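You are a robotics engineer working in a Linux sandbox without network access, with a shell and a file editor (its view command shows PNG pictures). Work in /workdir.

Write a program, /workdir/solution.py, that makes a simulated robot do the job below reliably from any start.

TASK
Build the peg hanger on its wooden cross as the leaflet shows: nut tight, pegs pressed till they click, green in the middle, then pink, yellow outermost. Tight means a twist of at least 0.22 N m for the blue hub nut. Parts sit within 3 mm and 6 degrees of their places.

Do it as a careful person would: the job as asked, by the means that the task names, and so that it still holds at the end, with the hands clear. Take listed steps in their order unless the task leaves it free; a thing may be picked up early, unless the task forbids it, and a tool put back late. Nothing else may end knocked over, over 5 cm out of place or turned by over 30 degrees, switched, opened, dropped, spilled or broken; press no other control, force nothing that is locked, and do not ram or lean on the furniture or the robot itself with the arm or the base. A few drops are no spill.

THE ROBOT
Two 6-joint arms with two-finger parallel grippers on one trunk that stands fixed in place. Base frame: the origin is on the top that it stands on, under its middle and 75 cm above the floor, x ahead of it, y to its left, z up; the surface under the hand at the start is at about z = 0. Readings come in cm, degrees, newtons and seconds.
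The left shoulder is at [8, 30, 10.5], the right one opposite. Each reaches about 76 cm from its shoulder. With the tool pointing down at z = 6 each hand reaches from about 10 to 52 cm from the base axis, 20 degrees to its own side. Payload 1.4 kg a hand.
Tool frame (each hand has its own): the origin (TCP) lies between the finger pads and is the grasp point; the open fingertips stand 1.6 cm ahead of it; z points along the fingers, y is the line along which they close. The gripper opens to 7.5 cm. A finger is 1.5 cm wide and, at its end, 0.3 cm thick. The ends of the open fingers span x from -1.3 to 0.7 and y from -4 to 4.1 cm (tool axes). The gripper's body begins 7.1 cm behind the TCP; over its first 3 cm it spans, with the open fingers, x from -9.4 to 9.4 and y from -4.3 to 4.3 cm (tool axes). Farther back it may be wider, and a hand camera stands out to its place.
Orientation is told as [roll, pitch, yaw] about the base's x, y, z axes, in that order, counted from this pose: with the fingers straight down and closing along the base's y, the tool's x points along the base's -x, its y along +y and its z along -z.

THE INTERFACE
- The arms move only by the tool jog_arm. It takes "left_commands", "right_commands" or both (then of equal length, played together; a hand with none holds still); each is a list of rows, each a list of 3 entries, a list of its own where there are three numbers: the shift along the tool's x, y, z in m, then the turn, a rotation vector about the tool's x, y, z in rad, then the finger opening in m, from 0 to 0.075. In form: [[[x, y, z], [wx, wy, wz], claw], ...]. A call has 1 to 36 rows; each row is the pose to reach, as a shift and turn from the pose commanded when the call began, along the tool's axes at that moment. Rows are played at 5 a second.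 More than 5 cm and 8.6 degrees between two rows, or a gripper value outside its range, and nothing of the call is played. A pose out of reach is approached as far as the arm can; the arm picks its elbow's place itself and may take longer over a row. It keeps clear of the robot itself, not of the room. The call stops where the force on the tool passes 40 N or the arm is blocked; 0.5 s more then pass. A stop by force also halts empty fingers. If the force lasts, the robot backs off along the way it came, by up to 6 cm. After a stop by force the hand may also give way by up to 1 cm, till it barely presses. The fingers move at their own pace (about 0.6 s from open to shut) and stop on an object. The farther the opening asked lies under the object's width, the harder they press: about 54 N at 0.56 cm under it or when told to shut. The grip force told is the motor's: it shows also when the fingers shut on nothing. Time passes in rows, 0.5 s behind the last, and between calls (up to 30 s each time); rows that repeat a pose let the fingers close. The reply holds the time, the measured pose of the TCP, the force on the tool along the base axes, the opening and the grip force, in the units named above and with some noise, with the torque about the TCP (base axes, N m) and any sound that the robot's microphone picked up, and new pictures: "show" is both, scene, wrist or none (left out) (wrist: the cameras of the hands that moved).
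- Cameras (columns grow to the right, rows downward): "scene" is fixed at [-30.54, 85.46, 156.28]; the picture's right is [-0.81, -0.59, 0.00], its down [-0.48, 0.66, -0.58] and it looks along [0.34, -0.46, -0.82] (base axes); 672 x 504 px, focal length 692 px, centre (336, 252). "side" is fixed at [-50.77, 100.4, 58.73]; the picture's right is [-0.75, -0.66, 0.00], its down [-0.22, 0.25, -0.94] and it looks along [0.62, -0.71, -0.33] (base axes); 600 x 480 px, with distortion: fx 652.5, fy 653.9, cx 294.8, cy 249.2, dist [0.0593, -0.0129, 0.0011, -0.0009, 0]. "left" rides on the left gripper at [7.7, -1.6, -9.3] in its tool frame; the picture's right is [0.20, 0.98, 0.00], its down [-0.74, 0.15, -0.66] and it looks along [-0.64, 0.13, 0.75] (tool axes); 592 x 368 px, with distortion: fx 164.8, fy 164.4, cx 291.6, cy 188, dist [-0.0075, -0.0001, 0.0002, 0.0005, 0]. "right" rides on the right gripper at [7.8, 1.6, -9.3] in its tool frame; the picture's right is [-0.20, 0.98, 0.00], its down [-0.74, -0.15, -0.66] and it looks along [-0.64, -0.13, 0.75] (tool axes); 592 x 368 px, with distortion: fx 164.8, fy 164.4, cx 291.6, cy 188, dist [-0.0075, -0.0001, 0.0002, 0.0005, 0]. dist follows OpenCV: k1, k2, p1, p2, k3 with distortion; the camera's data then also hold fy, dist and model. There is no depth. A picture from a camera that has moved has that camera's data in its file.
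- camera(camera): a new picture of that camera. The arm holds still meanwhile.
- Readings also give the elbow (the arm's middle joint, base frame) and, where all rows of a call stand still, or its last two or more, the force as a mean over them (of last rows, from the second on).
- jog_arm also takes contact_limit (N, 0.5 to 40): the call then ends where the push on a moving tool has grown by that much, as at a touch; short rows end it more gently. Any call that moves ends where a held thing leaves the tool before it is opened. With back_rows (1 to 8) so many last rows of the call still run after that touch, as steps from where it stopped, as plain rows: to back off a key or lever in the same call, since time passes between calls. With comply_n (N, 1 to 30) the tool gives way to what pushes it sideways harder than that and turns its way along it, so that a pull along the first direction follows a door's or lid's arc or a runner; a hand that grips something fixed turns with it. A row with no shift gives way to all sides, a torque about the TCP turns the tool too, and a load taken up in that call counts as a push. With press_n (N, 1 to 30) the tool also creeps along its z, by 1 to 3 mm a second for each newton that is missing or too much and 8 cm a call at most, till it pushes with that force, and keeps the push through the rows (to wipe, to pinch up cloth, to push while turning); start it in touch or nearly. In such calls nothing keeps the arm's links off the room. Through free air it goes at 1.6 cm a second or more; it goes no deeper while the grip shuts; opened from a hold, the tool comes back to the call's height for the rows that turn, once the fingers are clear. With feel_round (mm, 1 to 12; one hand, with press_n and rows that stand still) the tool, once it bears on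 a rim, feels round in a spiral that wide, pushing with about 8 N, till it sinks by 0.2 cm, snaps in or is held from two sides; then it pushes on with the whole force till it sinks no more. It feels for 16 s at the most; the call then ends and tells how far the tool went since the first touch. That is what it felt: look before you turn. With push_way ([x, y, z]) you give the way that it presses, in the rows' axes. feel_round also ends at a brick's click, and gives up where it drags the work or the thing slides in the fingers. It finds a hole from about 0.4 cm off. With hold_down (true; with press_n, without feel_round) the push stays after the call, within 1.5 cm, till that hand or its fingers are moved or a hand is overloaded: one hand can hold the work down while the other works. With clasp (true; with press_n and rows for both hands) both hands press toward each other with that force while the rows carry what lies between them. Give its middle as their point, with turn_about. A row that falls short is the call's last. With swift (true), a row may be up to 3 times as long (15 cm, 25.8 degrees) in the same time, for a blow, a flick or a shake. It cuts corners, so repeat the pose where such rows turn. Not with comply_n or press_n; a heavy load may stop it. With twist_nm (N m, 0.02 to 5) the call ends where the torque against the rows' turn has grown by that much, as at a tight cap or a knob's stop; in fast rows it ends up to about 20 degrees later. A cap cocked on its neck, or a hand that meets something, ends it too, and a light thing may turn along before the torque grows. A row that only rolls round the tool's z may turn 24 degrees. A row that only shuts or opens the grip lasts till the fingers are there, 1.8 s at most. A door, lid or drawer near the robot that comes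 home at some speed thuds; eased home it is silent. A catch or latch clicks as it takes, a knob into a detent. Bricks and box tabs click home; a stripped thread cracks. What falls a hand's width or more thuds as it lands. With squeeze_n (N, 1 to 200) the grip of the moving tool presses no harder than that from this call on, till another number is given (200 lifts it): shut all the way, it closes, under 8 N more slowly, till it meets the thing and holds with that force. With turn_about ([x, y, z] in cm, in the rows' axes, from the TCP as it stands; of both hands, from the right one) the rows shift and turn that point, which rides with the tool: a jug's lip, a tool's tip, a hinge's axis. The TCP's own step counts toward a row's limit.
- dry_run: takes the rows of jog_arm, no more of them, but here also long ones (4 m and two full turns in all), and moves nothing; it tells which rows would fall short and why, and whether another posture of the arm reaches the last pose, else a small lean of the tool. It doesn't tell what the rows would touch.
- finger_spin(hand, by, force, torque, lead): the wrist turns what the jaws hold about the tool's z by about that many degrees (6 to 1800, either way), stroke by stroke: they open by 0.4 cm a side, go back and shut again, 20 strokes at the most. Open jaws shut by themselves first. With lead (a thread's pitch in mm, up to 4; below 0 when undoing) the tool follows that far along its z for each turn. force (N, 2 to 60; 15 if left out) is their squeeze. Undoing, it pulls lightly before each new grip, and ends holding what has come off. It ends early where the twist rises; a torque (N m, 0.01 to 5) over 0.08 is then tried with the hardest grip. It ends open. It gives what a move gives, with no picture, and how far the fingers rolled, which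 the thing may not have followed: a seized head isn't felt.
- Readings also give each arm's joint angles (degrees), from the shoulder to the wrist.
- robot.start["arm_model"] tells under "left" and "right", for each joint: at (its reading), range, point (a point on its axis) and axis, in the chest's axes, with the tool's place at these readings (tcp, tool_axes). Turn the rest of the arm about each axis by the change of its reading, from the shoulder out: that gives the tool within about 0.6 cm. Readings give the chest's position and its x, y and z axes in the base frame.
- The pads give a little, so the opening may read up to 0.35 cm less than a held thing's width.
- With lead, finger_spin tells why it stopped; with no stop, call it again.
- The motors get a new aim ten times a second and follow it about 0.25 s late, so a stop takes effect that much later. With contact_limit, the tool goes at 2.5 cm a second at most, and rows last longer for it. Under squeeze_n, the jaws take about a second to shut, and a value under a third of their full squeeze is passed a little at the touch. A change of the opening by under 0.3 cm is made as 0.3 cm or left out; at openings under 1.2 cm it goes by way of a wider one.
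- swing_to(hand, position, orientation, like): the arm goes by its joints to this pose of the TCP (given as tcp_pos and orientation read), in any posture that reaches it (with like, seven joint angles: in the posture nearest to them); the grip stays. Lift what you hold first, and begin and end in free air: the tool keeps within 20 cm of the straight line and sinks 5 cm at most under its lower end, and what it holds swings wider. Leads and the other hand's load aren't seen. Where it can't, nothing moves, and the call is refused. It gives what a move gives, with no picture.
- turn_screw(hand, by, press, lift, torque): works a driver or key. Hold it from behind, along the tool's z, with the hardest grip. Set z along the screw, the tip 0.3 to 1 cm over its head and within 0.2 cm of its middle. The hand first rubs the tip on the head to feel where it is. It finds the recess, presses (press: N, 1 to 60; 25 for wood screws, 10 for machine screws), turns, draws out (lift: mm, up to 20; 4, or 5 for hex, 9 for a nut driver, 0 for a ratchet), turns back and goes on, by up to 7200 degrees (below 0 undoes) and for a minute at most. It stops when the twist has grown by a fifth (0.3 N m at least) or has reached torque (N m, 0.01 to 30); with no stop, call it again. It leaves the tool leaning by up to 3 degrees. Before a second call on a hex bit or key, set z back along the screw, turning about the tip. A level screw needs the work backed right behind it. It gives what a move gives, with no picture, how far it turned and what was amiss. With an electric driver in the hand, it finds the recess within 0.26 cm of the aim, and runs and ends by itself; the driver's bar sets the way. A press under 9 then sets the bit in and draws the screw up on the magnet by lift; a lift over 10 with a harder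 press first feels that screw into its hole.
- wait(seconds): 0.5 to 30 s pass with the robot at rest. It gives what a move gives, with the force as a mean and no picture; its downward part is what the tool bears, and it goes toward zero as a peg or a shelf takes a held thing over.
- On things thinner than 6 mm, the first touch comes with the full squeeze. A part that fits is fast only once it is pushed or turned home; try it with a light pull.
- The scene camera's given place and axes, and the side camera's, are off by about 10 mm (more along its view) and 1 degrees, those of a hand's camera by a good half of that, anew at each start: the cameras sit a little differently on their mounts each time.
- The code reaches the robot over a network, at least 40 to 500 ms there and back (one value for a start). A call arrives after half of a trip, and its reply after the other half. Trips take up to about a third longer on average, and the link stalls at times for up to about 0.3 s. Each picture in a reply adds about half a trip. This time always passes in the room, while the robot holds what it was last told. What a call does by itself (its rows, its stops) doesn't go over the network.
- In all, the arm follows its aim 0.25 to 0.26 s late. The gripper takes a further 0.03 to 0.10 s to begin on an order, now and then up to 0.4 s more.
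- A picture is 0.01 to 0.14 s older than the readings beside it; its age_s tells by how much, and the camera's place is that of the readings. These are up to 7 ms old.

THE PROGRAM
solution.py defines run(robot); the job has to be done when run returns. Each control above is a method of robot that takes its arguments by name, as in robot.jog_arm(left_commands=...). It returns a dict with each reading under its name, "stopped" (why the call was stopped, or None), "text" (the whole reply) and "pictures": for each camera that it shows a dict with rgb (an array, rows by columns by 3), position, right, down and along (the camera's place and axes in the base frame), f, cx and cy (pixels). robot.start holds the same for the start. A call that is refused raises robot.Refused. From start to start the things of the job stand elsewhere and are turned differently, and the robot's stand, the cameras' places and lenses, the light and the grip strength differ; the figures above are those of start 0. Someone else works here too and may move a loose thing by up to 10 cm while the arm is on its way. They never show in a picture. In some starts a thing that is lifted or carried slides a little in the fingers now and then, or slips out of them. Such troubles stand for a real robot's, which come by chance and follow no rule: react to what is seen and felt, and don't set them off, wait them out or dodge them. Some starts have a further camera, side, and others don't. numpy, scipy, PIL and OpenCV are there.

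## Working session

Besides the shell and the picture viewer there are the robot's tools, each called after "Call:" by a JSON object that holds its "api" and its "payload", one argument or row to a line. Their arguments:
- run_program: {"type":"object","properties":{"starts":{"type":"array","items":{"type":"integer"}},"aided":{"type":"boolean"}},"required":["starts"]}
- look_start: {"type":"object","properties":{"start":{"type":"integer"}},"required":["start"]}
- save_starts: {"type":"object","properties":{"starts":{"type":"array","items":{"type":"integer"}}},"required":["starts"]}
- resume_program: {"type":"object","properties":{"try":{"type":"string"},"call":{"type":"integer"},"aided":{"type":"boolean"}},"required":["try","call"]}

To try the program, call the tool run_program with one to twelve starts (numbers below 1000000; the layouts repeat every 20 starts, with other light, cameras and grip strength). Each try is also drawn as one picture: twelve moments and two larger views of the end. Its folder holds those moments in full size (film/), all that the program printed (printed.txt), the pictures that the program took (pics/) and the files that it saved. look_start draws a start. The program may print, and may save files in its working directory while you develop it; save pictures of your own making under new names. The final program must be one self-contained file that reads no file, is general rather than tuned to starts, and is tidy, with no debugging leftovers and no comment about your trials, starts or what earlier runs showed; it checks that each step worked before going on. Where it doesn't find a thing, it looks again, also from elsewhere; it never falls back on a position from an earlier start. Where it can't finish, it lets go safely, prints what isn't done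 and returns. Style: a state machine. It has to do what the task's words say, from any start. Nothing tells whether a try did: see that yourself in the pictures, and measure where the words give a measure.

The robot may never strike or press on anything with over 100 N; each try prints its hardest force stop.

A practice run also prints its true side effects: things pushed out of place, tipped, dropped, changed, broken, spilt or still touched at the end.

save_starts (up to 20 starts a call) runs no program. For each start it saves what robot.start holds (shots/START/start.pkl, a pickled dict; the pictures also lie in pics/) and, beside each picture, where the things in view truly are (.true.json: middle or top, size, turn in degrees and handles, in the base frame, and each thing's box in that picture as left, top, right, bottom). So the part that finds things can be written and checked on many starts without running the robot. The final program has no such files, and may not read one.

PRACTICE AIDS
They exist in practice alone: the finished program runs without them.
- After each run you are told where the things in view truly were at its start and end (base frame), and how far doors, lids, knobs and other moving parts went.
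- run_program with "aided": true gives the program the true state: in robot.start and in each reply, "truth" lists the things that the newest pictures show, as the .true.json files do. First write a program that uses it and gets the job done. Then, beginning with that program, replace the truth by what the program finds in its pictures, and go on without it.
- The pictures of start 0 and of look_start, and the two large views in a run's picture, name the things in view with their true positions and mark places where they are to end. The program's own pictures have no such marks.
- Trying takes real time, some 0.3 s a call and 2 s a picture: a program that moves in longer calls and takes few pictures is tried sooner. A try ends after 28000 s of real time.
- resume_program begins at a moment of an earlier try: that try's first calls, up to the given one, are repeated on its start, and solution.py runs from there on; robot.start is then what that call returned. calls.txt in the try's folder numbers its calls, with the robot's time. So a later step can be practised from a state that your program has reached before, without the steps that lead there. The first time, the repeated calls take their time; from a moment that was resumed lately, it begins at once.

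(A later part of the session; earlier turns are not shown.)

```bash
cd /workdir && ls -la . src dev runs && wc -l src/*.py dev/*.py
```

```text
.:
total 52
drwxr-xr-x  9 agent agent 4096 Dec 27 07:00 .
drwxr-xr-x 22 root  root  4096 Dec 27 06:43 ..
drwxr-xr-x  2 agent agent 4096 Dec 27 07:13 dev
drwxr-xr-x  2 agent agent 4096 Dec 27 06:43 pics
drwxr-xr-x  4 agent agent 4096 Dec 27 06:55 runs
drwxr-xr-x 22 agent agent 4096 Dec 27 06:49 shots
-rw-r--r--  1 agent agent 4979 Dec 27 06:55 solution.py
drwxr-xr-x  2 agent agent 4096 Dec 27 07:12 src
drwxr-xr-x  3 agent agent 4096 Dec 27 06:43 start0
-rw-r--r--  1 agent agent  446 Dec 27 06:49 up.py
drwxr-xr-x  2 agent agent 4096 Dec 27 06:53 v

dev:
total 11020
drwxr-xr-x 2 agent agent     4096 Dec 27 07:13 .
drwxr-xr-x 9 agent agent     4096 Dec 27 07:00 ..
-rw-r--r-- 1 agent agent    12556 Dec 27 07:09 cal.pkl
-rw-r--r-- 1 agent agent     4745 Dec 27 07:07 cal.py
-rw-r--r-- 1 agent agent     1470 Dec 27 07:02 dv.py
-rw-r--r-- 1 agent agent      948 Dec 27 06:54 kin.py
-rw-r--r-- 1 agent agent      591 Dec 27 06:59 lg.py
-rw-r--r-- 1 agent agent      561 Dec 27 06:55 log.py
-rw-r--r-- 1 agent agent     3512 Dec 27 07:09 par.py
-rw-r--r-- 1 agent agent 11198219 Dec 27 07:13 st.pkl
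-rw-r--r-- 1 agent agent      459 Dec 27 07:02 t1.py
-rw-r--r-- 1 agent agent      696 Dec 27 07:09 t2.py
-rw-r--r-- 1 agent agent     1470 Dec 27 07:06 t3.py
-rw-r--r-- 1 agent agent     1166 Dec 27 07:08 t4.py
-rw-r--r-- 1 agent agent      880 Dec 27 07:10 t5.py
-rw-r--r-- 1 agent agent     2235 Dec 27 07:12 t6.py
-rw-r--r-- 1 agent agent     1090 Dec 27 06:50 x0.py
-rw-r--r-- 1 agent agent     1576 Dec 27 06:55 x1.py

runs:
total 16
drwxr-xr-x 4 agent agent 4096 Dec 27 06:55 .
drwxr-xr-x 9 agent agent 4096 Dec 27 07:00 ..
drwxr-xr-x 4 agent agent 4096 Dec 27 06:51 002_start0
drwxr-xr-x 4 agent agent 4096 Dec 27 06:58 003_start0

src:
total 52
drwxr-xr-x 2 agent agent  4096 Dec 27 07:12 .
drwxr-xr-x 9 agent agent  4096 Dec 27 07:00 ..
-rw-r--r-- 1 agent agent   119 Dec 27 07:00 00_head.py
-rw-r--r-- 1 agent agent  6179 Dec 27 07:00 10_geom.py
-rw-r--r-- 1 agent agent  4805 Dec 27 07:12 15_models.py
-rw-r--r-- 1 agent agent  5159 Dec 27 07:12 20_kin.py
-rw-r--r-- 1 agent agent 10440 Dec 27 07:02 30_vision.py
-rw-r--r-- 1 agent agent  2134 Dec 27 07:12 35_find.py
    6 src/00_head.py
  156 src/10_geom.py
   74 src/15_models.py
   97 src/20_kin.py
  181 src/30_vision.py
   33 src/35_find.py
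   72 dev/cal.py
   23 dev/dv.py
   17 dev/kin.py
   18 dev/lg.py
   14 dev/log.py
   62 dev/par.py
    7 dev/t1.py
   12 dev/t2.py
   24 dev/t3.py
   19 dev/t4.py
   17 dev/t5.py
   35 dev/t6.py
   21 dev/x0.py
   30 dev/x1.py
  918 total
```

```bash
cd /workdir && cat src/00_head.py src/10_geom.py src/15_models.py
```

```text
import itertools

import cv2
import numpy as np
from scipy import ndimage
from scipy.spatial.transform import Rotation
# ---------------------------------------------------------------------------
# Poses (4 x 4 matrices, centimetres)
# ---------------------------------------------------------------------------
EX, EY, EZ = np.eye(3)
TOOL_DOWN = np.diag([-1.0, 1.0, -1.0])


def unit(v):
    return v / np.linalg.norm(v, axis=-1, keepdims=True)


def rot(axis, degrees):
    return Rotation.from_rotvec(unit(np.asarray(axis, float)) * np.radians(degrees)).as_matrix()


def pose(position=(0, 0, 0), turn=None):
    out = np.eye(4)
    out[:3, 3] = position
    if turn is not None:
        out[:3, :3] = turn
    return out


def inverse(a):
    return pose(-a[:3, :3].T @ a[:3, 3], a[:3, :3].T)


def apply(a, points):
    return np.asarray(points, float) @ a[:3, :3].T + a[:3, 3]


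def from_twist(x):
    return pose(x[:3], Rotation.from_rotvec(x[3:]).as_matrix())


def to_twist(a):
    return np.r_[a[:3, 3], Rotation.from_matrix(a[:3, :3]).as_rotvec()]


def shifted(a, shift):
    return pose(a[:3, 3] + shift, a[:3, :3])


def gap(a, b):
    """Distance (cm) and angle (degrees) between two poses."""
    x = to_twist(inverse(a) @ b)
    return np.linalg.norm(x[:3]), np.degrees(np.linalg.norm(x[3:]))


def angle(u, v):
    return np.degrees(np.arccos(np.clip(unit(u) @ unit(v), -1, 1)))


def heading(v):
    return np.degrees(np.arctan2(v[1], v[0]))


def wrap(degrees):
    return (degrees + 180) % 360 - 180


def spread(cm, degrees):
    """Information matrix of a pose that is known this well along and about its own axes."""
    return np.diag(1 / np.r_[np.ones(3) * cm, np.ones(3) * np.radians(degrees)] ** 2)


# ---------------------------------------------------------------------------
# Shapes: unions of convex solids
# ---------------------------------------------------------------------------
TABLE, MAT, WOOD, BLUE, WHITE, PINK, YELLOW, GREEN, DARK, OTHER = range(10)


def loft(lower, upper, colour, traced=True):
    """Convex solid between two polygons; only traced solids lend their outline to a fit."""
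    return np.asarray(lower, float), np.asarray(upper, float), colour, traced


def prism(outline, z0, z1, colour, traced=True):
    outline = np.asarray(outline, float)
    one = np.ones((len(outline), 1))
    return loft(np.hstack([outline, z0 * one]), np.hstack([outline, z1 * one]), colour, traced)


def box(x0, x1, y0, y1, z0, z1, colour, traced=True):
    return prism([(x0, y0), (x1, y0), (x1, y1), (x0, y1)], z0, z1, colour, traced)


def arc(x, y, radius, start=0, sweep=360, n=12):
    a = np.radians(start + np.linspace(0, sweep, n, endpoint=sweep < 360))
    return np.c_[x + radius * np.cos(a), y + radius * np.sin(a)]


def rounded(x0, x1, y0, y1, r):
    return np.vstack([arc(x1 - r, y1 - r, r, 0, 90, 4), arc(x0 + r, y1 - r, r, 90, 90, 4),
                      arc(x0 + r, y0 + r, r, 180, 90, 4), arc(x1 - r, y0 + r, r, 270, 90, 4)])


def moved(solid, a):
    return (apply(a, solid[0]), apply(a, solid[1])) + solid[2:]


class Shape:
    """Convex solids as planes (for rays and clearances) and as points along their edges."""

    def __init__(self, solids, spacing=0.2):
        corners, normals, offsets, first, edges = [], [], [], [], []
        for index, (lower, upper, _, traced) in enumerate(solids):
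            n, v, f = len(lower), len(corners), len(normals)
            middle = (lower.mean(0) + upper.mean(0)) / 2
            faces = [lower[[0, n // 3, 2 * n // 3]], upper[[0, n // 3, 2 * n // 3]]]
            faces += [np.array([lower[k], lower[(k + 1) % n], upper[k]]) for k in range(n)]
            for a, b, c in faces:
                normal = unit(np.cross(b - a, c - a))
                normal *= np.sign(normal @ (a - middle))
                normals.append(normal)
                offsets.append(normal @ a)
            corners += list(lower) + list(upper)
            first.append(f)
            for k in range(n if traced else 0):
                j, side = (k + 1) % n, f + 2 + k
                edges += [(v + k, v + j, f, side, index), (v + n + k, v + n + j, f + 1, side, index),
                          (v + j, v + n + j, side, f + 2 + j, index)]
        self.corners, self.normals, self.offsets = np.array(corners), np.array(normals), np.array(offsets)
        self.first = np.array(first)
        self.colours = np.array([s[2] for s in solids])
        self.middle = (self.corners.min(0) + self.corners.max(0)) / 2
        self.radius = np.linalg.norm(self.corners - self.middle, axis=1).max()
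        edges = np.array(edges, int).reshape(-1, 5)
        span = self.corners[edges[:, 1]] - self.corners[edges[:, 0]]
        counts = np.maximum(1, np.round(np.linalg.norm(span, axis=1) / spacing)).astype(int)
        self.edges = np.repeat(edges, counts, axis=0)
        self.share = np.concatenate([(np.arange(c) + 0.5) / c for c in counts] or [np.zeros(0)])
        span = np.repeat(span, counts, axis=0)
        self.points = self.corners[self.edges[:, 0]] + self.share[:, None] * span
        self.tangents = unit(span)

    def cast(self, origin, rays):
        """Distance along each unit ray to the first solid (inf for a miss), and that solid."""
        distance, solid = np.full(len(rays), np.inf), np.zeros(len(rays), int)
        to_middle = self.middle - origin
        along = rays @ to_middle
        near = np.flatnonzero(to_middle @ to_middle - np.maximum(along, 0) ** 2 < self.radius ** 2)
        if len(near):
            slope = (rays[near] @ self.normals.T).astype(np.float32)
            slope[slope == 0] = 1e-9
            t = (self.offsets - self.normals @ origin).astype(np.float32) / slope
            enter = np.maximum.reduceat(np.where(slope < 0, t, -np.inf), self.first, axis=1)
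            leave = np.minimum.reduceat(np.where(slope > 0, t, np.inf), self.first, axis=1)
            enter[(enter >= leave) | (enter <= 0)] = np.inf
            distance[near], solid[near] = enter.min(1), enter.argmin(1)
        return distance, solid

    def distance(self, points):
        """A lower bound of each point's distance to the shape (negative inside)."""
        beyond = points @ self.normals.T - self.offsets
        return np.maximum.reduceat(beyond, self.first, axis=1).min(1)
# ---------------------------------------------------------------------------
# The kit and its surroundings. The board's frame is the program's world:
# origin on the table under the hub, x toward the leaflet, z up.
# ---------------------------------------------------------------------------
MAT_TOP, RACK_TOP, HUB_TOP, PIN_RADIUS = 0.8, 1.4, 8.3, 2.4
BAR, ARM_STUDS = 1.2, {PINK: 4.4, YELLOW: 9.4}
NUT_BODY, NUT_TOP = 3.4, 2.2
PEG_THICKNESS = 1.3
QUARTERS = [pose(turn=rot(EZ, 90 * k)) for k in range(4)]
RACK_STUDS = [(x, y, RACK_TOP) for x in (-7.5, -0.5, 6.5) for y in (-31.0, -25.0, -19.0)]
UPRIGHT = pose(turn=rot(EX, 90))

RACKS_AND_RAILS = ([box(x - 0.87, x + 0.87, -33, -17, MAT_TOP, RACK_TOP, WOOD) for x in (-7.5, -0.5, 6.5)]
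                   + [box(x - 0.35, x + 0.35, 16.05, 33.45, MAT_TOP, 1.72, WOOD) for x in (0, 7)])
FINS = [moved(box(4.7, 12.78, -0.48, 0.48, MAT_TOP, 8.27, WOOD), q) for q in QUARTERS]
LUGS = [moved(box(3.5, 4.4, side * 0.75, side * 1.05, HUB_TOP, 8.9, BLUE, False), q)
        for q in QUARTERS for side in (1, -1)]
LEAFLET = loft([(17, -24.7, 0), (36, -24.7, 0), (36, 17.7, 0), (17, 17.7, 0)],
               [(34, -24.7, 29), (36, -24.7, 29), (36, 17.7, 29), (34, 17.7, 29)], OTHER, False)
BOARD = Shape([prism(rounded(-13.07, 13.07, -35.57, 35.57, 1.0), MAT_TOP - 0.01, MAT_TOP, MAT),
               prism(arc(0, 0, 4.6, n=36), 7.8, 8.35, BLUE), prism(arc(0, 0, 0.62, n=8), HUB_TOP, 10.6, BLUE)]
              + [moved(box(3.2, 4.68, -1.17, 1.17, MAT_TOP, 7.8, WOOD), q) for q in QUARTERS]
              + FINS + RACKS_AND_RAILS, 0.3)
ROOM = Shape([box(-28, 38, -58, 48, -1, 0, TABLE, False), LEAFLET])
FURNITURE = ([box(-60, 60, -90, 90, -5, 0, TABLE), box(38, 60, -90, 90, 0, 90, OTHER), LEAFLET,
              box(8, 38, -68.5, -37.2, 0, 11, OTHER), box(-13.5, 13.5, -36, 36, -1, MAT_TOP, MAT),
              prism(arc(0, 0, 4.7), 0, HUB_TOP, BLUE), prism(arc(0, 0, 0.7, n=6), HUB_TOP, 10.6, BLUE)]
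             + FINS + LUGS + RACKS_AND_RAILS)

# An arm's frame lies under its eye, x along the bar; nut and peg stand on their origins.
ARM = Shape([prism(arc(0, 0, 0.78, n=16), 0.05, 1.17, WHITE),
             prism(np.vstack([[(0, 0.57), (0, -0.57)], arc(9.72, 0, 0.57, -90, 180, 7)]), 0.05, 1.17, WHITE)]
            + [prism(arc(x, 0, 0.27, n=8), 1.17, 2.0, WHITE) for x in ARM_STUDS.values()], 0.12)
ARM_HULL = [box(-0.8, 0.8, -0.8, 0.8, 0, BAR, WHITE), box(0, 10.3, -0.6, 0.6, 0, BAR, WHITE)] + [
    box(x - 0.3, x + 0.3, -0.3, 0.3, BAR, 2.0, WHITE) for x in ARM_STUDS.values()]
NUT = Shape([prism(arc(0, 0, 2.9, n=28), 0, 0.25, BLUE), prism(arc(0, 0, 1.68, n=20), 0.25, 2.1, BLUE),
             prism(arc(0, 0, 0.28, n=8), 2.1, 3.0, BLUE)], 0.15)
NUT_HULL = [prism(arc(0, 0, 2.95), 0, 0.3, BLUE), prism(arc(0, 0, 1.75), 0.3, NUT_TOP, BLUE),
            box(-0.3, 0.3, -0.3, 0.3, NUT_TOP, 3.0, BLUE)]
PEG_HEAD = [(-0.35, 6.2), (-0.77, 4.82), (-0.65, 3.54), (0.65, 3.54), (0.77, 4.82), (0.35, 6.2)]
PEG_LEGS = [(0.65, 3.54), (1.09, 1.38), (-1.09, 1.38), (-0.65, 3.54)]
PEGS = {c: Shape([prism(arc(0, 0, 0.58), 0, 1.16, c)]
                 + [moved(prism(o, -0.64, 0.64, c), UPRIGHT) for o in (PEG_HEAD, PEG_LEGS)], 0.12)
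        for c in (GREEN, PINK, YELLOW)}
PEG_HULL = [box(-0.6, 0.6, -0.6, 0.6, 0, 1.3, OTHER), box(-1.1, 1.1, -0.65, 0.65, 1.3, 3.5, OTHER),
            box(-0.8, 0.8, -0.65, 0.65, 3.5, 6.2, OTHER)]

# Cross-sections of a finger in the tool's frame: z, x from and to, y from and to beyond the pad.
FINGER = np.array([(1.6, -0.48, 0.7, 0, 0.2), (0.7, -1.38, 0.7, 0, 0.4), (-0.5, -2.31, 0.7, 0.02, 0.54),
                   (-3.0, -4.59, 0.75, 0.19, 1.45), (-5.0, -6.19, 0.8, 0.28, 2.27),
                   (-6.1, -7.0, 0.8, 0.35, 2.35)])


def gripper_shape(width):
    solids = [box(-9, 0.8, -5.2, 5.2, -20, -5.9, DARK, False)]
    for side in (1, -1):
        rings = [[(x, side * (width / 2 + y), z) for x, y in ((x0, y0), (x1, y0), (x1, y1), (x0, y1))]
                 for z, x0, x1, y0, y1 in FINGER]
        solids += [loft(rings[k], rings[k + 1], DARK, k < 4) for k in range(5)]
    return Shape(solids, 0.1)


def gripper_balls(width):
    """Balls (x, y, z, radius in the tool's frame) that cover fingers, body and wrist."""
    balls = []
    for z in (1.5, 0.9, 0.2, -0.6, -1.5, -2.5, -3.7, -5.0):
        x0, x1, y0, y1 = (np.interp(-z, -FINGER[:, 0], FINGER[:, k]) for k in range(1, 5))
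        r = (y1 - y0) / 2
        for x in np.linspace(x0 + r, x1 - r, 2 + int((x1 - x0) / (0.7 + 2 * r))):
            balls += [(x, side * (width / 2 + y0 + r), z, r) for side in (1, -1)]
    reach = max(3.4, width / 2 + 1.2)
    balls += [(x, y, -7.6, 1.7) for x in np.linspace(-7.8, -0.7, 4) for y in np.linspace(-reach, reach, 4)]
    balls += [(-CRANK, 0, z, 3.8) for z in (-11.0, -14.0, -17.0)]
    return np.array(balls)
```

```bash
cd /workdir && cat src/20_kin.py src/30_vision.py src/35_find.py
```

```text
# ---------------------------------------------------------------------------
# Kinematics of one arm, in the frame of its shoulder's swing axis
# ---------------------------------------------------------------------------
SHOULDER_OFFSET, UPPER_ARM, FOREARM, FOREARM_OFFSET = 2.0, 26.4, 24.5, 6.0
WRIST, HAND, CRANK = 7.39, 16.64, 4.41
JOINT_AXES = np.array([EZ, EY, EY, EY, -EX, EZ])
JOINT_OFFSETS = np.array([(0, 0, 0), (SHOULDER_OFFSET, 0, 0), (0, 0, UPPER_ARM),
                          (-FOREARM_OFFSET, 0, FOREARM), (0, 0, WRIST), (0, 0, 0)])
JOINT_LOW = np.array([-140, -80, 14, -86, -80, -115])
JOINT_HIGH = np.array([140, 110, 160, 87, 80, 115])


def joints_for(tools):
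    """Joint angles (degrees) of one tool pose or of a stack of them; NaN where out of reach."""
    x, z = tools[..., :3, 0], tools[..., :3, 2]
    wrist = tools[..., :3, 3] - HAND * z - CRANK * x
    swing = np.arctan2(wrist[..., 1], wrist[..., 0])
    out = np.stack([np.cos(swing), np.sin(swing), 0 * swing], -1)
    pitch = np.arctan2((z * out).sum(-1), z[..., 2]) % (2 * np.pi)
    r = np.hypot(wrist[..., 0], wrist[..., 1]) - SHOULDER_OFFSET - WRIST * np.sin(pitch)
    h = wrist[..., 2] - WRIST * np.cos(pitch)
    fore = np.hypot(FOREARM, FOREARM_OFFSET)
    cosine = (r * r + h * h - UPPER_ARM ** 2 - fore ** 2) / (2 * UPPER_ARM * fore)
    bend = np.where(np.abs(cosine) < 1, np.arccos(np.clip(cosine, -1, 1)), np.nan)
    shoulder = np.arctan2(r, h) - np.arctan2(fore * np.sin(bend), UPPER_ARM + fore * np.cos(bend))
    elbow = bend + np.arctan2(FOREARM_OFFSET, FOREARM)
    sideways = np.arcsin(np.clip((z * np.cross(EZ, out)).sum(-1), -1, 1))
    zero = np.cos(pitch)[..., None] * out - np.sin(pitch)[..., None] * EZ
    roll = np.arctan2((x * np.cross(z, zero)).sum(-1), (x * zero).sum(-1))
    return np.degrees(np.stack([swing, shoulder, elbow, pitch - shoulder - elbow, sideways, roll], -1))


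def leeway(joints):
    """Degrees that the tightest joint has left; negative where a pose is out of reach."""
    return np.nan_to_num(np.minimum(joints - JOINT_LOW, JOINT_HIGH - joints).min(-1), nan=-99)


def chain(joints):
    """Frames of the six joints and of the tool, for one set of angles or for a stack."""
    frame, frames = np.eye(4), []
    for k in range(6):
        step = np.zeros(joints.shape[:-1] + (4, 4)) + pose(JOINT_OFFSETS[k])
        step[..., :3, :3] = Rotation.from_rotvec(joints[..., k, None] * JOINT_AXES[k], degrees=True).as_matrix()
        frame = frame @ step
        frames.append(frame)
    return frames + [frame @ pose((CRANK, 0, HAND))]


def gravity_torques(joints):
    """About what each joint bears of the arm's own weight (N m)."""
    frames = chain(joints)
    at = np.stack([f[..., :3, 3] for f in frames], -2)
    weights = [(1, 0.12, (at[..., 1, :] + at[..., 2, :]) / 2), (2, 0.10, (at[..., 2, :] + at[..., 3, :]) / 2),
               (3, 0.085, at[..., 4, :]), (5, 0.07, at[..., 5, :] + 7 * frames[5][..., :3, 2])]
    return np.stack([sum(w * (np.cross(EZ, p - at[..., k, :]) * (frames[k][..., :3, :3] @ JOINT_AXES[k])).sum(-1)
                         for link, w, p in weights if link >= k) for k in range(6)], -1)


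class Calibration:
    """Kalman filter for where the tool truly is, in the board's frame, at given joint readings.

    Its state: six joint offsets, six joint compliances, and small poses of base and tool.
    """
    DOUBT = np.r_[[1.5, 1.5, 1.5, 2.0, 2.5, 2.0], [0.0, 0.2, 0.3, 1.0, 3.0, 0.0],
                  [2.0, 2.0, 0.3], np.radians([0.7, 0.9, 3.0]), [0.15] * 3, np.radians([0.4] * 3)]
    PLAY = np.r_[[0.07] * 3, np.radians([0.15, 0.15, 0.25])]

    def __init__(self, base):
        self.origin = base
        self.state, self.doubt = np.zeros(24), np.diag(self.DOUBT ** 2)

    def base(self, state=None):
        return self.origin @ from_twist((self.state if state is None else state)[12:18])

    def tool(self, joints, state=None):
        x = self.state if state is None else state
        return self.base(x) @ chain(joints + x[:6] + x[6:12] * gravity_torques(joints))[-1] @ from_twist(x[18:])

    def joints(self, tools):
        """The joint readings at which the tool has these true poses."""
        true = joints_for(inverse(self.base()) @ tools @ inverse(from_twist(self.state[18:]))) - self.state[:6]
        return true - self.state[6:12] * gravity_torques(np.nan_to_num(true))

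    def _slope(self, joints):
        back = inverse(self.tool(joints))
        return np.array([to_twist(back @ self.tool(joints, self.state + d)) for d in np.eye(24) * 1e-4]).T * 1e4

    def info(self, joints, slack=1.0):
        slope = self._slope(joints)
        return np.linalg.inv(slope @ self.doubt @ slope.T + np.diag((slack * self.PLAY) ** 2))

    def learn(self, joints, seen, info):
        slope = self._slope(joints)
        noise = np.linalg.inv(info + spread(50, 500)) + np.diag(self.PLAY ** 2)
        gain = self.doubt @ slope.T @ np.linalg.inv(slope @ self.doubt @ slope.T + noise)
        self.state = self.state + gain @ to_twist(inverse(self.tool(joints)) @ seen)
        self.doubt = self.doubt - gain @ slope @ self.doubt + np.diag((0.004 * self.DOUBT) ** 2)
# ---------------------------------------------------------------------------
# Vision: outlines of known shapes are matched to colour edges
# ---------------------------------------------------------------------------
# Per colour: mean and deviation of log(R/G), log(B/G) and log brightness.
COLOUR_MEAN = np.array([
    [0.25, -0.40, 4.85], [-0.12, 0.10, 4.35], [0.48, -0.48, 4.25], [-0.80, 0.58, 4.25],
    [0.03, -0.04, 5.05], [0.72, 0.35, 4.55], [0.25, -1.45, 4.55], [-1.10, -0.70, 3.95],
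    [0.04, -0.02, 3.75]])
COLOUR_DEV = np.array([
    [0.06, 0.09, 0.35], [0.07, 0.07, 0.35], [0.12, 0.16, 0.55], [0.28, 0.16, 0.50],
    [0.05, 0.06, 0.30], [0.20, 0.15, 0.45], [0.10, 0.38, 0.45], [0.35, 0.25, 0.45],
    [0.06, 0.07, 0.35]])


def tint(rgb):
    log = np.log(rgb + 6.0)
    return np.stack([log[..., 0] - log[..., 1], log[..., 2] - log[..., 1],
                     np.log(rgb.mean(-1) + 6.0)], -1)


def sample(image, pixels):
    flat = pixels.reshape(-1, pixels.shape[-2], 2).astype(np.float32)
    out = cv2.remap(image, flat[..., 0], flat[..., 1], cv2.INTER_LINEAR, borderMode=cv2.BORDER_REPLICATE)
    return out.reshape(pixels.shape[:-1] + image.shape[2:])


class Picture:
    """An undistorted picture. `pose` is the camera's, in whatever frame the bodies are given."""

    def __init__(self, data, balance=None):
        self.focal = np.array([data['f'], data.get('fy', data['f'])])
        self.centre = np.array([data['cx'], data['cy']])
        rgb = np.asarray(data['rgb'], np.float32)
        self.size = np.array(rgb.shape[1::-1])
        if data.get('dist') is not None:
            k = np.array([[self.focal[0], 0, self.centre[0]], [0, self.focal[1], self.centre[1]], [0, 0, 1]])
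            maps = cv2.initUndistortRectifyMap(k, np.asarray(data['dist'], float), None, k,
                                               rgb.shape[1::-1], cv2.CV_32FC1)
            rgb = cv2.remap(rgb, *maps, cv2.INTER_CUBIC, borderMode=cv2.BORDER_REPLICATE).clip(0, 255)
        self.rgb = rgb
        axes = np.array([data['right'], data['down'], data['along']]).T
        self.told = pose(data['position'], Rotation.from_matrix(axes).as_matrix())
        self.pose = self.told
        self.balance = np.zeros(3) if balance is None else balance

    def project(self, seen):
        """Pixels of points that are given in the camera's frame."""
        return seen[..., :2] / np.maximum(seen[..., 2:], 1e-3) * self.focal + self.centre - PIXEL_ORIGIN

    def pixels(self, points):
        return self.project(apply(inverse(self.pose), points))

    def rays(self, pixels):
        flat = (pixels + PIXEL_ORIGIN - self.centre) / self.focal
        return unit(np.concatenate([flat, np.ones_like(flat[..., :1])], -1)) @ self.pose[:3, :3].T

    def inside(self, pixels, margin=0):
        return ((pixels >= margin) & (pixels <= self.size - 1 - margin)).all(-1)

    def on_level(self, pixels, height):
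        """Where the rays through these pixels meet a level plane."""
        rays, origin = self.rays(pixels), self.pose[:3, 3]
        return origin + rays * ((height - origin[2]) / np.minimum(rays[..., 2:], -1e-3))

    def chances(self, rgb):
        """Chance of each colour class (the last: none of them) for these RGB values."""
        z = (tint(rgb)[..., None, :] - self.balance - COLOUR_MEAN) / COLOUR_DEV
        like = (1 + (z * z).sum(-1) / 8) ** -5.5 / COLOUR_DEV.prod(1) ** 0.5
        like = np.concatenate([like, np.full_like(like[..., :1], 0.02)], -1)
        return like / like.sum(-1, keepdims=True)

    def render(self, bodies, pixels):
        """Distance, colour and body index of what the model shows at these pixels."""
        rays, origin = self.rays(pixels), self.pose[:3, 3]
        depth = np.full(len(rays), np.inf)
        colour, owner = np.full(len(rays), OTHER), np.full(len(rays), -1)
        for index, (shape, place) in enumerate(bodies):
            distance, solid = shape.cast(apply(inverse(place), origin), rays @ place[:3, :3])
            nearer = distance < depth
            depth[nearer], colour[nearer], owner[nearer] = distance[nearer], shape.colours[solid[nearer]], index
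        return depth, colour, owner

    def outline(self, bodies, index, spacing):
        """Visible outline of one body: edge point numbers, pixels, outward normals, both colours."""
        shape, place = bodies[index]
        to_camera = inverse(self.pose) @ place
        facing = shape.normals @ inverse(to_camera)[:3, 3] > shape.offsets
        ids = np.flatnonzero(facing[shape.edges[:, 2]] != facing[shape.edges[:, 3]])
        seen = apply(to_camera, shape.points[ids])
        pixels = self.project(seen)
        keep = np.flatnonzero((seen[:, 2] > 1.5) & self.inside(pixels, 4))
        cells = np.c_[pixels[keep] // spacing, shape.edges[ids[keep], 4]].astype(int) @ [1, 1000, 1000000]
        keep = keep[np.unique(cells, return_index=True)[1]]
        ids, seen, pixels = ids[keep], seen[keep], pixels[keep]
        along = self.project(seen + 0.01 * shape.tangents[ids] @ to_camera[:3, :3].T) - pixels
        normals = unit(np.c_[along[:, 1], -along[:, 0]] + 1e-12)
        behind = np.where(facing[shape.edges[ids, 2]], shape.edges[ids, 3], shape.edges[ids, 2])
        front = shape.edges[ids, 2] + shape.edges[ids, 3] - behind
        outward = (shape.normals[front] + shape.normals[behind]) @ to_camera[:3, :3].T
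        grazing = unit(np.cross(seen, shape.tangents[ids] @ to_camera[:3, :3].T))
        grazing *= np.sign((grazing * outward).sum(1))[:, None]
        normals *= np.sign(((self.project(seen + 0.01 * grazing) - pixels) * normals).sum(1))[:, None]
        probes = pixels[:, None] + np.array([-2.0, -0.4, 0.4, 2.2])[:, None] * normals[:, None]
        depth, colour, owner = (a.reshape(-1, 4) for a in self.render(bodies, probes.reshape(-1, 2)))
        range_ = np.linalg.norm(seen, axis=1)
        own = shape.colours[shape.edges[ids, 4]]
        keep = ((owner[:, 1] == index) & (colour[:, 0] == own) & (colour[:, 1] == own)
                & (colour[:, 2] != own) & (colour[:, 3] == colour[:, 2]) & (depth[:, 2] > range_ - 0.6)
                & (depth[:, 1] > range_ - 2.0))
        return ids[keep], pixels[keep], normals[keep], own[keep], colour[keep, 2]

    def match(self, bodies, index, reach, spacing=4):
        """Seek each outline point's edge within `reach` pixels. Weight 0 marks a miss."""
        ids, pixels, normals, inner, outer = self.outline(bodies, index, spacing)
        count = len(ids)
        if not count:
            return ids, pixels, normals, np.zeros(0)
        half = int(np.ceil(reach * 2))
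        steps = np.arange(-half - 5, half + 6) / 2
        line = pixels[:, None] + steps[:, None] * normals[:, None]
        side = normals[:, None, ::-1] * [1, -1]
        rgb = sum(sample(self.rgb, line + k * side) for k in (-1, 0, 1)) / 3
        rgb = ndimage.uniform_filter1d(rgb, 3, axis=1, mode='nearest'), rgb
        chance, rows = self.chances(rgb[0]), np.arange(count)
        is_inner = chance[rows, :, inner]
        is_outer = np.where((outer == OTHER)[:, None], 1 - is_inner, chance[rows, :, outer])
        before, after = slice(1, -9), slice(9, -1)
        score = (np.maximum(is_inner[:, before] - is_inner[:, after], 0)
                 * (0.25 + 0.75 * np.maximum(is_outer[:, after] - is_outer[:, before], 0)))
        jump = np.linalg.norm(rgb[0][:, 7:-3] - rgb[0][:, 3:-7], axis=2)
        best = (score * np.sqrt(jump) * (1 - 0.4 * (steps[5:-5] / max(reach, 3)) ** 2)).argmax(1)
        window = rgb[1][rows[:, None], best[:, None] + np.arange(11)]
        a, b = window[:, :2].mean(1), window[:, -2:].mean(1)
        contrast = np.linalg.norm(a - b, axis=1) + 1e-6
        cover = ((window[:, 2:9] - b[:, None]) * (a - b)[:, None]).sum(2) / contrast[:, None] ** 2
        offset = steps[5 + best] + 0.5 * cover.clip(-0.15, 1.15).sum(1) - 1.75
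        weight = np.where(score[rows, best] > 0.12, np.minimum(score[rows, best] * 2, 1), 0)
        return ids, pixels + offset[:, None] * normals, normals, weight * np.minimum(contrast / 20, 1)


PIXEL_ORIGIN = 0.0


class Fit:
    """Pose of a rigid group of bodies that best explains the pictures.

    views: (picture, the other bodies in it). The prior is `place`, known as well as `info`
    says about the axes of `frame`. The first `traced` bodies of the group are matched.
    """

    def __init__(self, views, group, place, info, frame=None, reaches=(8, 4, 2.5), traced=1,
                 spacing=3, start=None):
        frame = place if frame is None else frame
        rest = inverse(frame) @ place
        x = np.zeros(6) if start is None else to_twist(inverse(frame) @ start @ inverse(rest))
        for reach in reaches:
            now, found = frame @ from_twist(x) @ rest, []
            for picture, others in views:
                bodies = [(shape, now @ local) for shape, local in group] + others
                parts = [picture.match(bodies, k, reach, spacing) for k in range(traced)]
                points = np.vstack([apply(rest @ group[k][1], group[k][0].points[part[0]])
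                                    for k, part in enumerate(parts)])
                found.append((picture, points, *(np.concatenate([p[j] for p in parts]) for j in (1, 2, 3))))
            for scale in np.geomspace(max(reach / 2, 0.7), max(reach / 8, 0.45), 5):
                miss, slope, weight = (np.concatenate(a) for a in zip(*(self._misses(frame, x, *f) for f in found)))
                trust = weight / (1 + (miss / scale) ** 2) ** 1.5 / max(scale, 0.8) ** 2
                self.info = info + slope.T @ (slope * trust[:, None])
                x = x - np.linalg.solve(self.info, slope.T @ (trust * miss) + info @ x)
        self.place, self.twist = frame @ from_twist(x) @ rest, x
        self.hits = int(((weight > 0.1) & (np.abs(miss) < 1.0)).sum())
        self.support = self.hits / max(len(miss), 1)
        self.surprise = np.sqrt(x @ info @ x)

    @staticmethod
    def _misses(frame, x, picture, points, pixels, normals, weight):
        to_camera = inverse(picture.pose) @ frame
        turned = points @ from_twist(x)[:3, :3].T
        seen = apply(to_camera, turned + x[:3])
        scaled = normals * picture.focal / seen[:, 2:]
        pull = np.c_[scaled, -(scaled * seen[:, :2]).sum(1) / seen[:, 2]] @ to_camera[:3, :3]
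        return ((picture.project(seen) - pixels) * normals).sum(1), np.hstack([pull, np.cross(turned, pull)]), weight
# ---------------------------------------------------------------------------
# Vision: finding things without a close guess
# ---------------------------------------------------------------------------
def board_guesses(pictures, count=4):
    """Likely poses of the board in the robot's frame, from the colours around its outline."""
    marks = [((x, y, MAT_TOP), MAT) for x in np.linspace(-11.5, 11.5, 7) for y in np.linspace(-34, 34, 18)
             if abs(y) > 14 or abs(x) > 5]
    marks += [((x, y, 0), TABLE) for x in (-19, -15.5, 15.3) for y in np.linspace(-36, 36, 19)]
    marks += [((x, y, 0), TABLE) for x in np.linspace(-14, 6, 8) for y in (-42, -38, 38, 42)]
    marks += [((x, y, HUB_TOP), BLUE) for r in (1.5, 3.5) for x, y in arc(0, 0, r)]
    marks += [(apply(q, (r, 0, z)), WOOD) for q in QUARTERS for r in (6, 8.5, 11) for z in (3, 6.5)]
    points, colours = np.array([m[0] for m in marks], float), np.array([m[1] for m in marks])
    grid = np.array(list(itertools.product(np.arange(20, 48, 1.25), np.arange(-22, 28, 1.25))))
    maps = [cv2.GaussianBlur(p.chances(p.rgb[::2, ::2]).astype(np.float32), None, 1.5) for p in pictures]
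    scored = []
    for yaw in np.arange(-30, 31, 3):
        world = points @ rot(EZ, yaw).T + np.c_[grid, 0 * grid[:, 0]][:, None]
        score = np.zeros(len(grid))
        for picture, chance in zip(pictures, maps):
            pixels = picture.pixels(world)
            shown = picture.inside(pixels, 1)
            cell = np.where(shown[..., None], pixels / 2, 0).astype(int)
            here = chance[cell[..., 1], cell[..., 0]]
            right = np.take_along_axis(here, colours[None, :, None], 2)[..., 0]
            wrong = here[..., :WHITE].sum(2) - right
            score += (shown * (right - 1.5 * wrong)).sum(1)
        scored += [(s, x, y, yaw) for s, (x, y) in zip(score, grid)]
    guesses = []
    for _, x, y, yaw in sorted(scored, reverse=True)[:2000]:
        place = pose((x, y, 0), rot(EZ, yaw))
        if len(guesses) < count and all(max(np.divide(gap(place, g), (3, 7))) > 1 for g in guesses):
            guesses.append(place)
    return guesses
```

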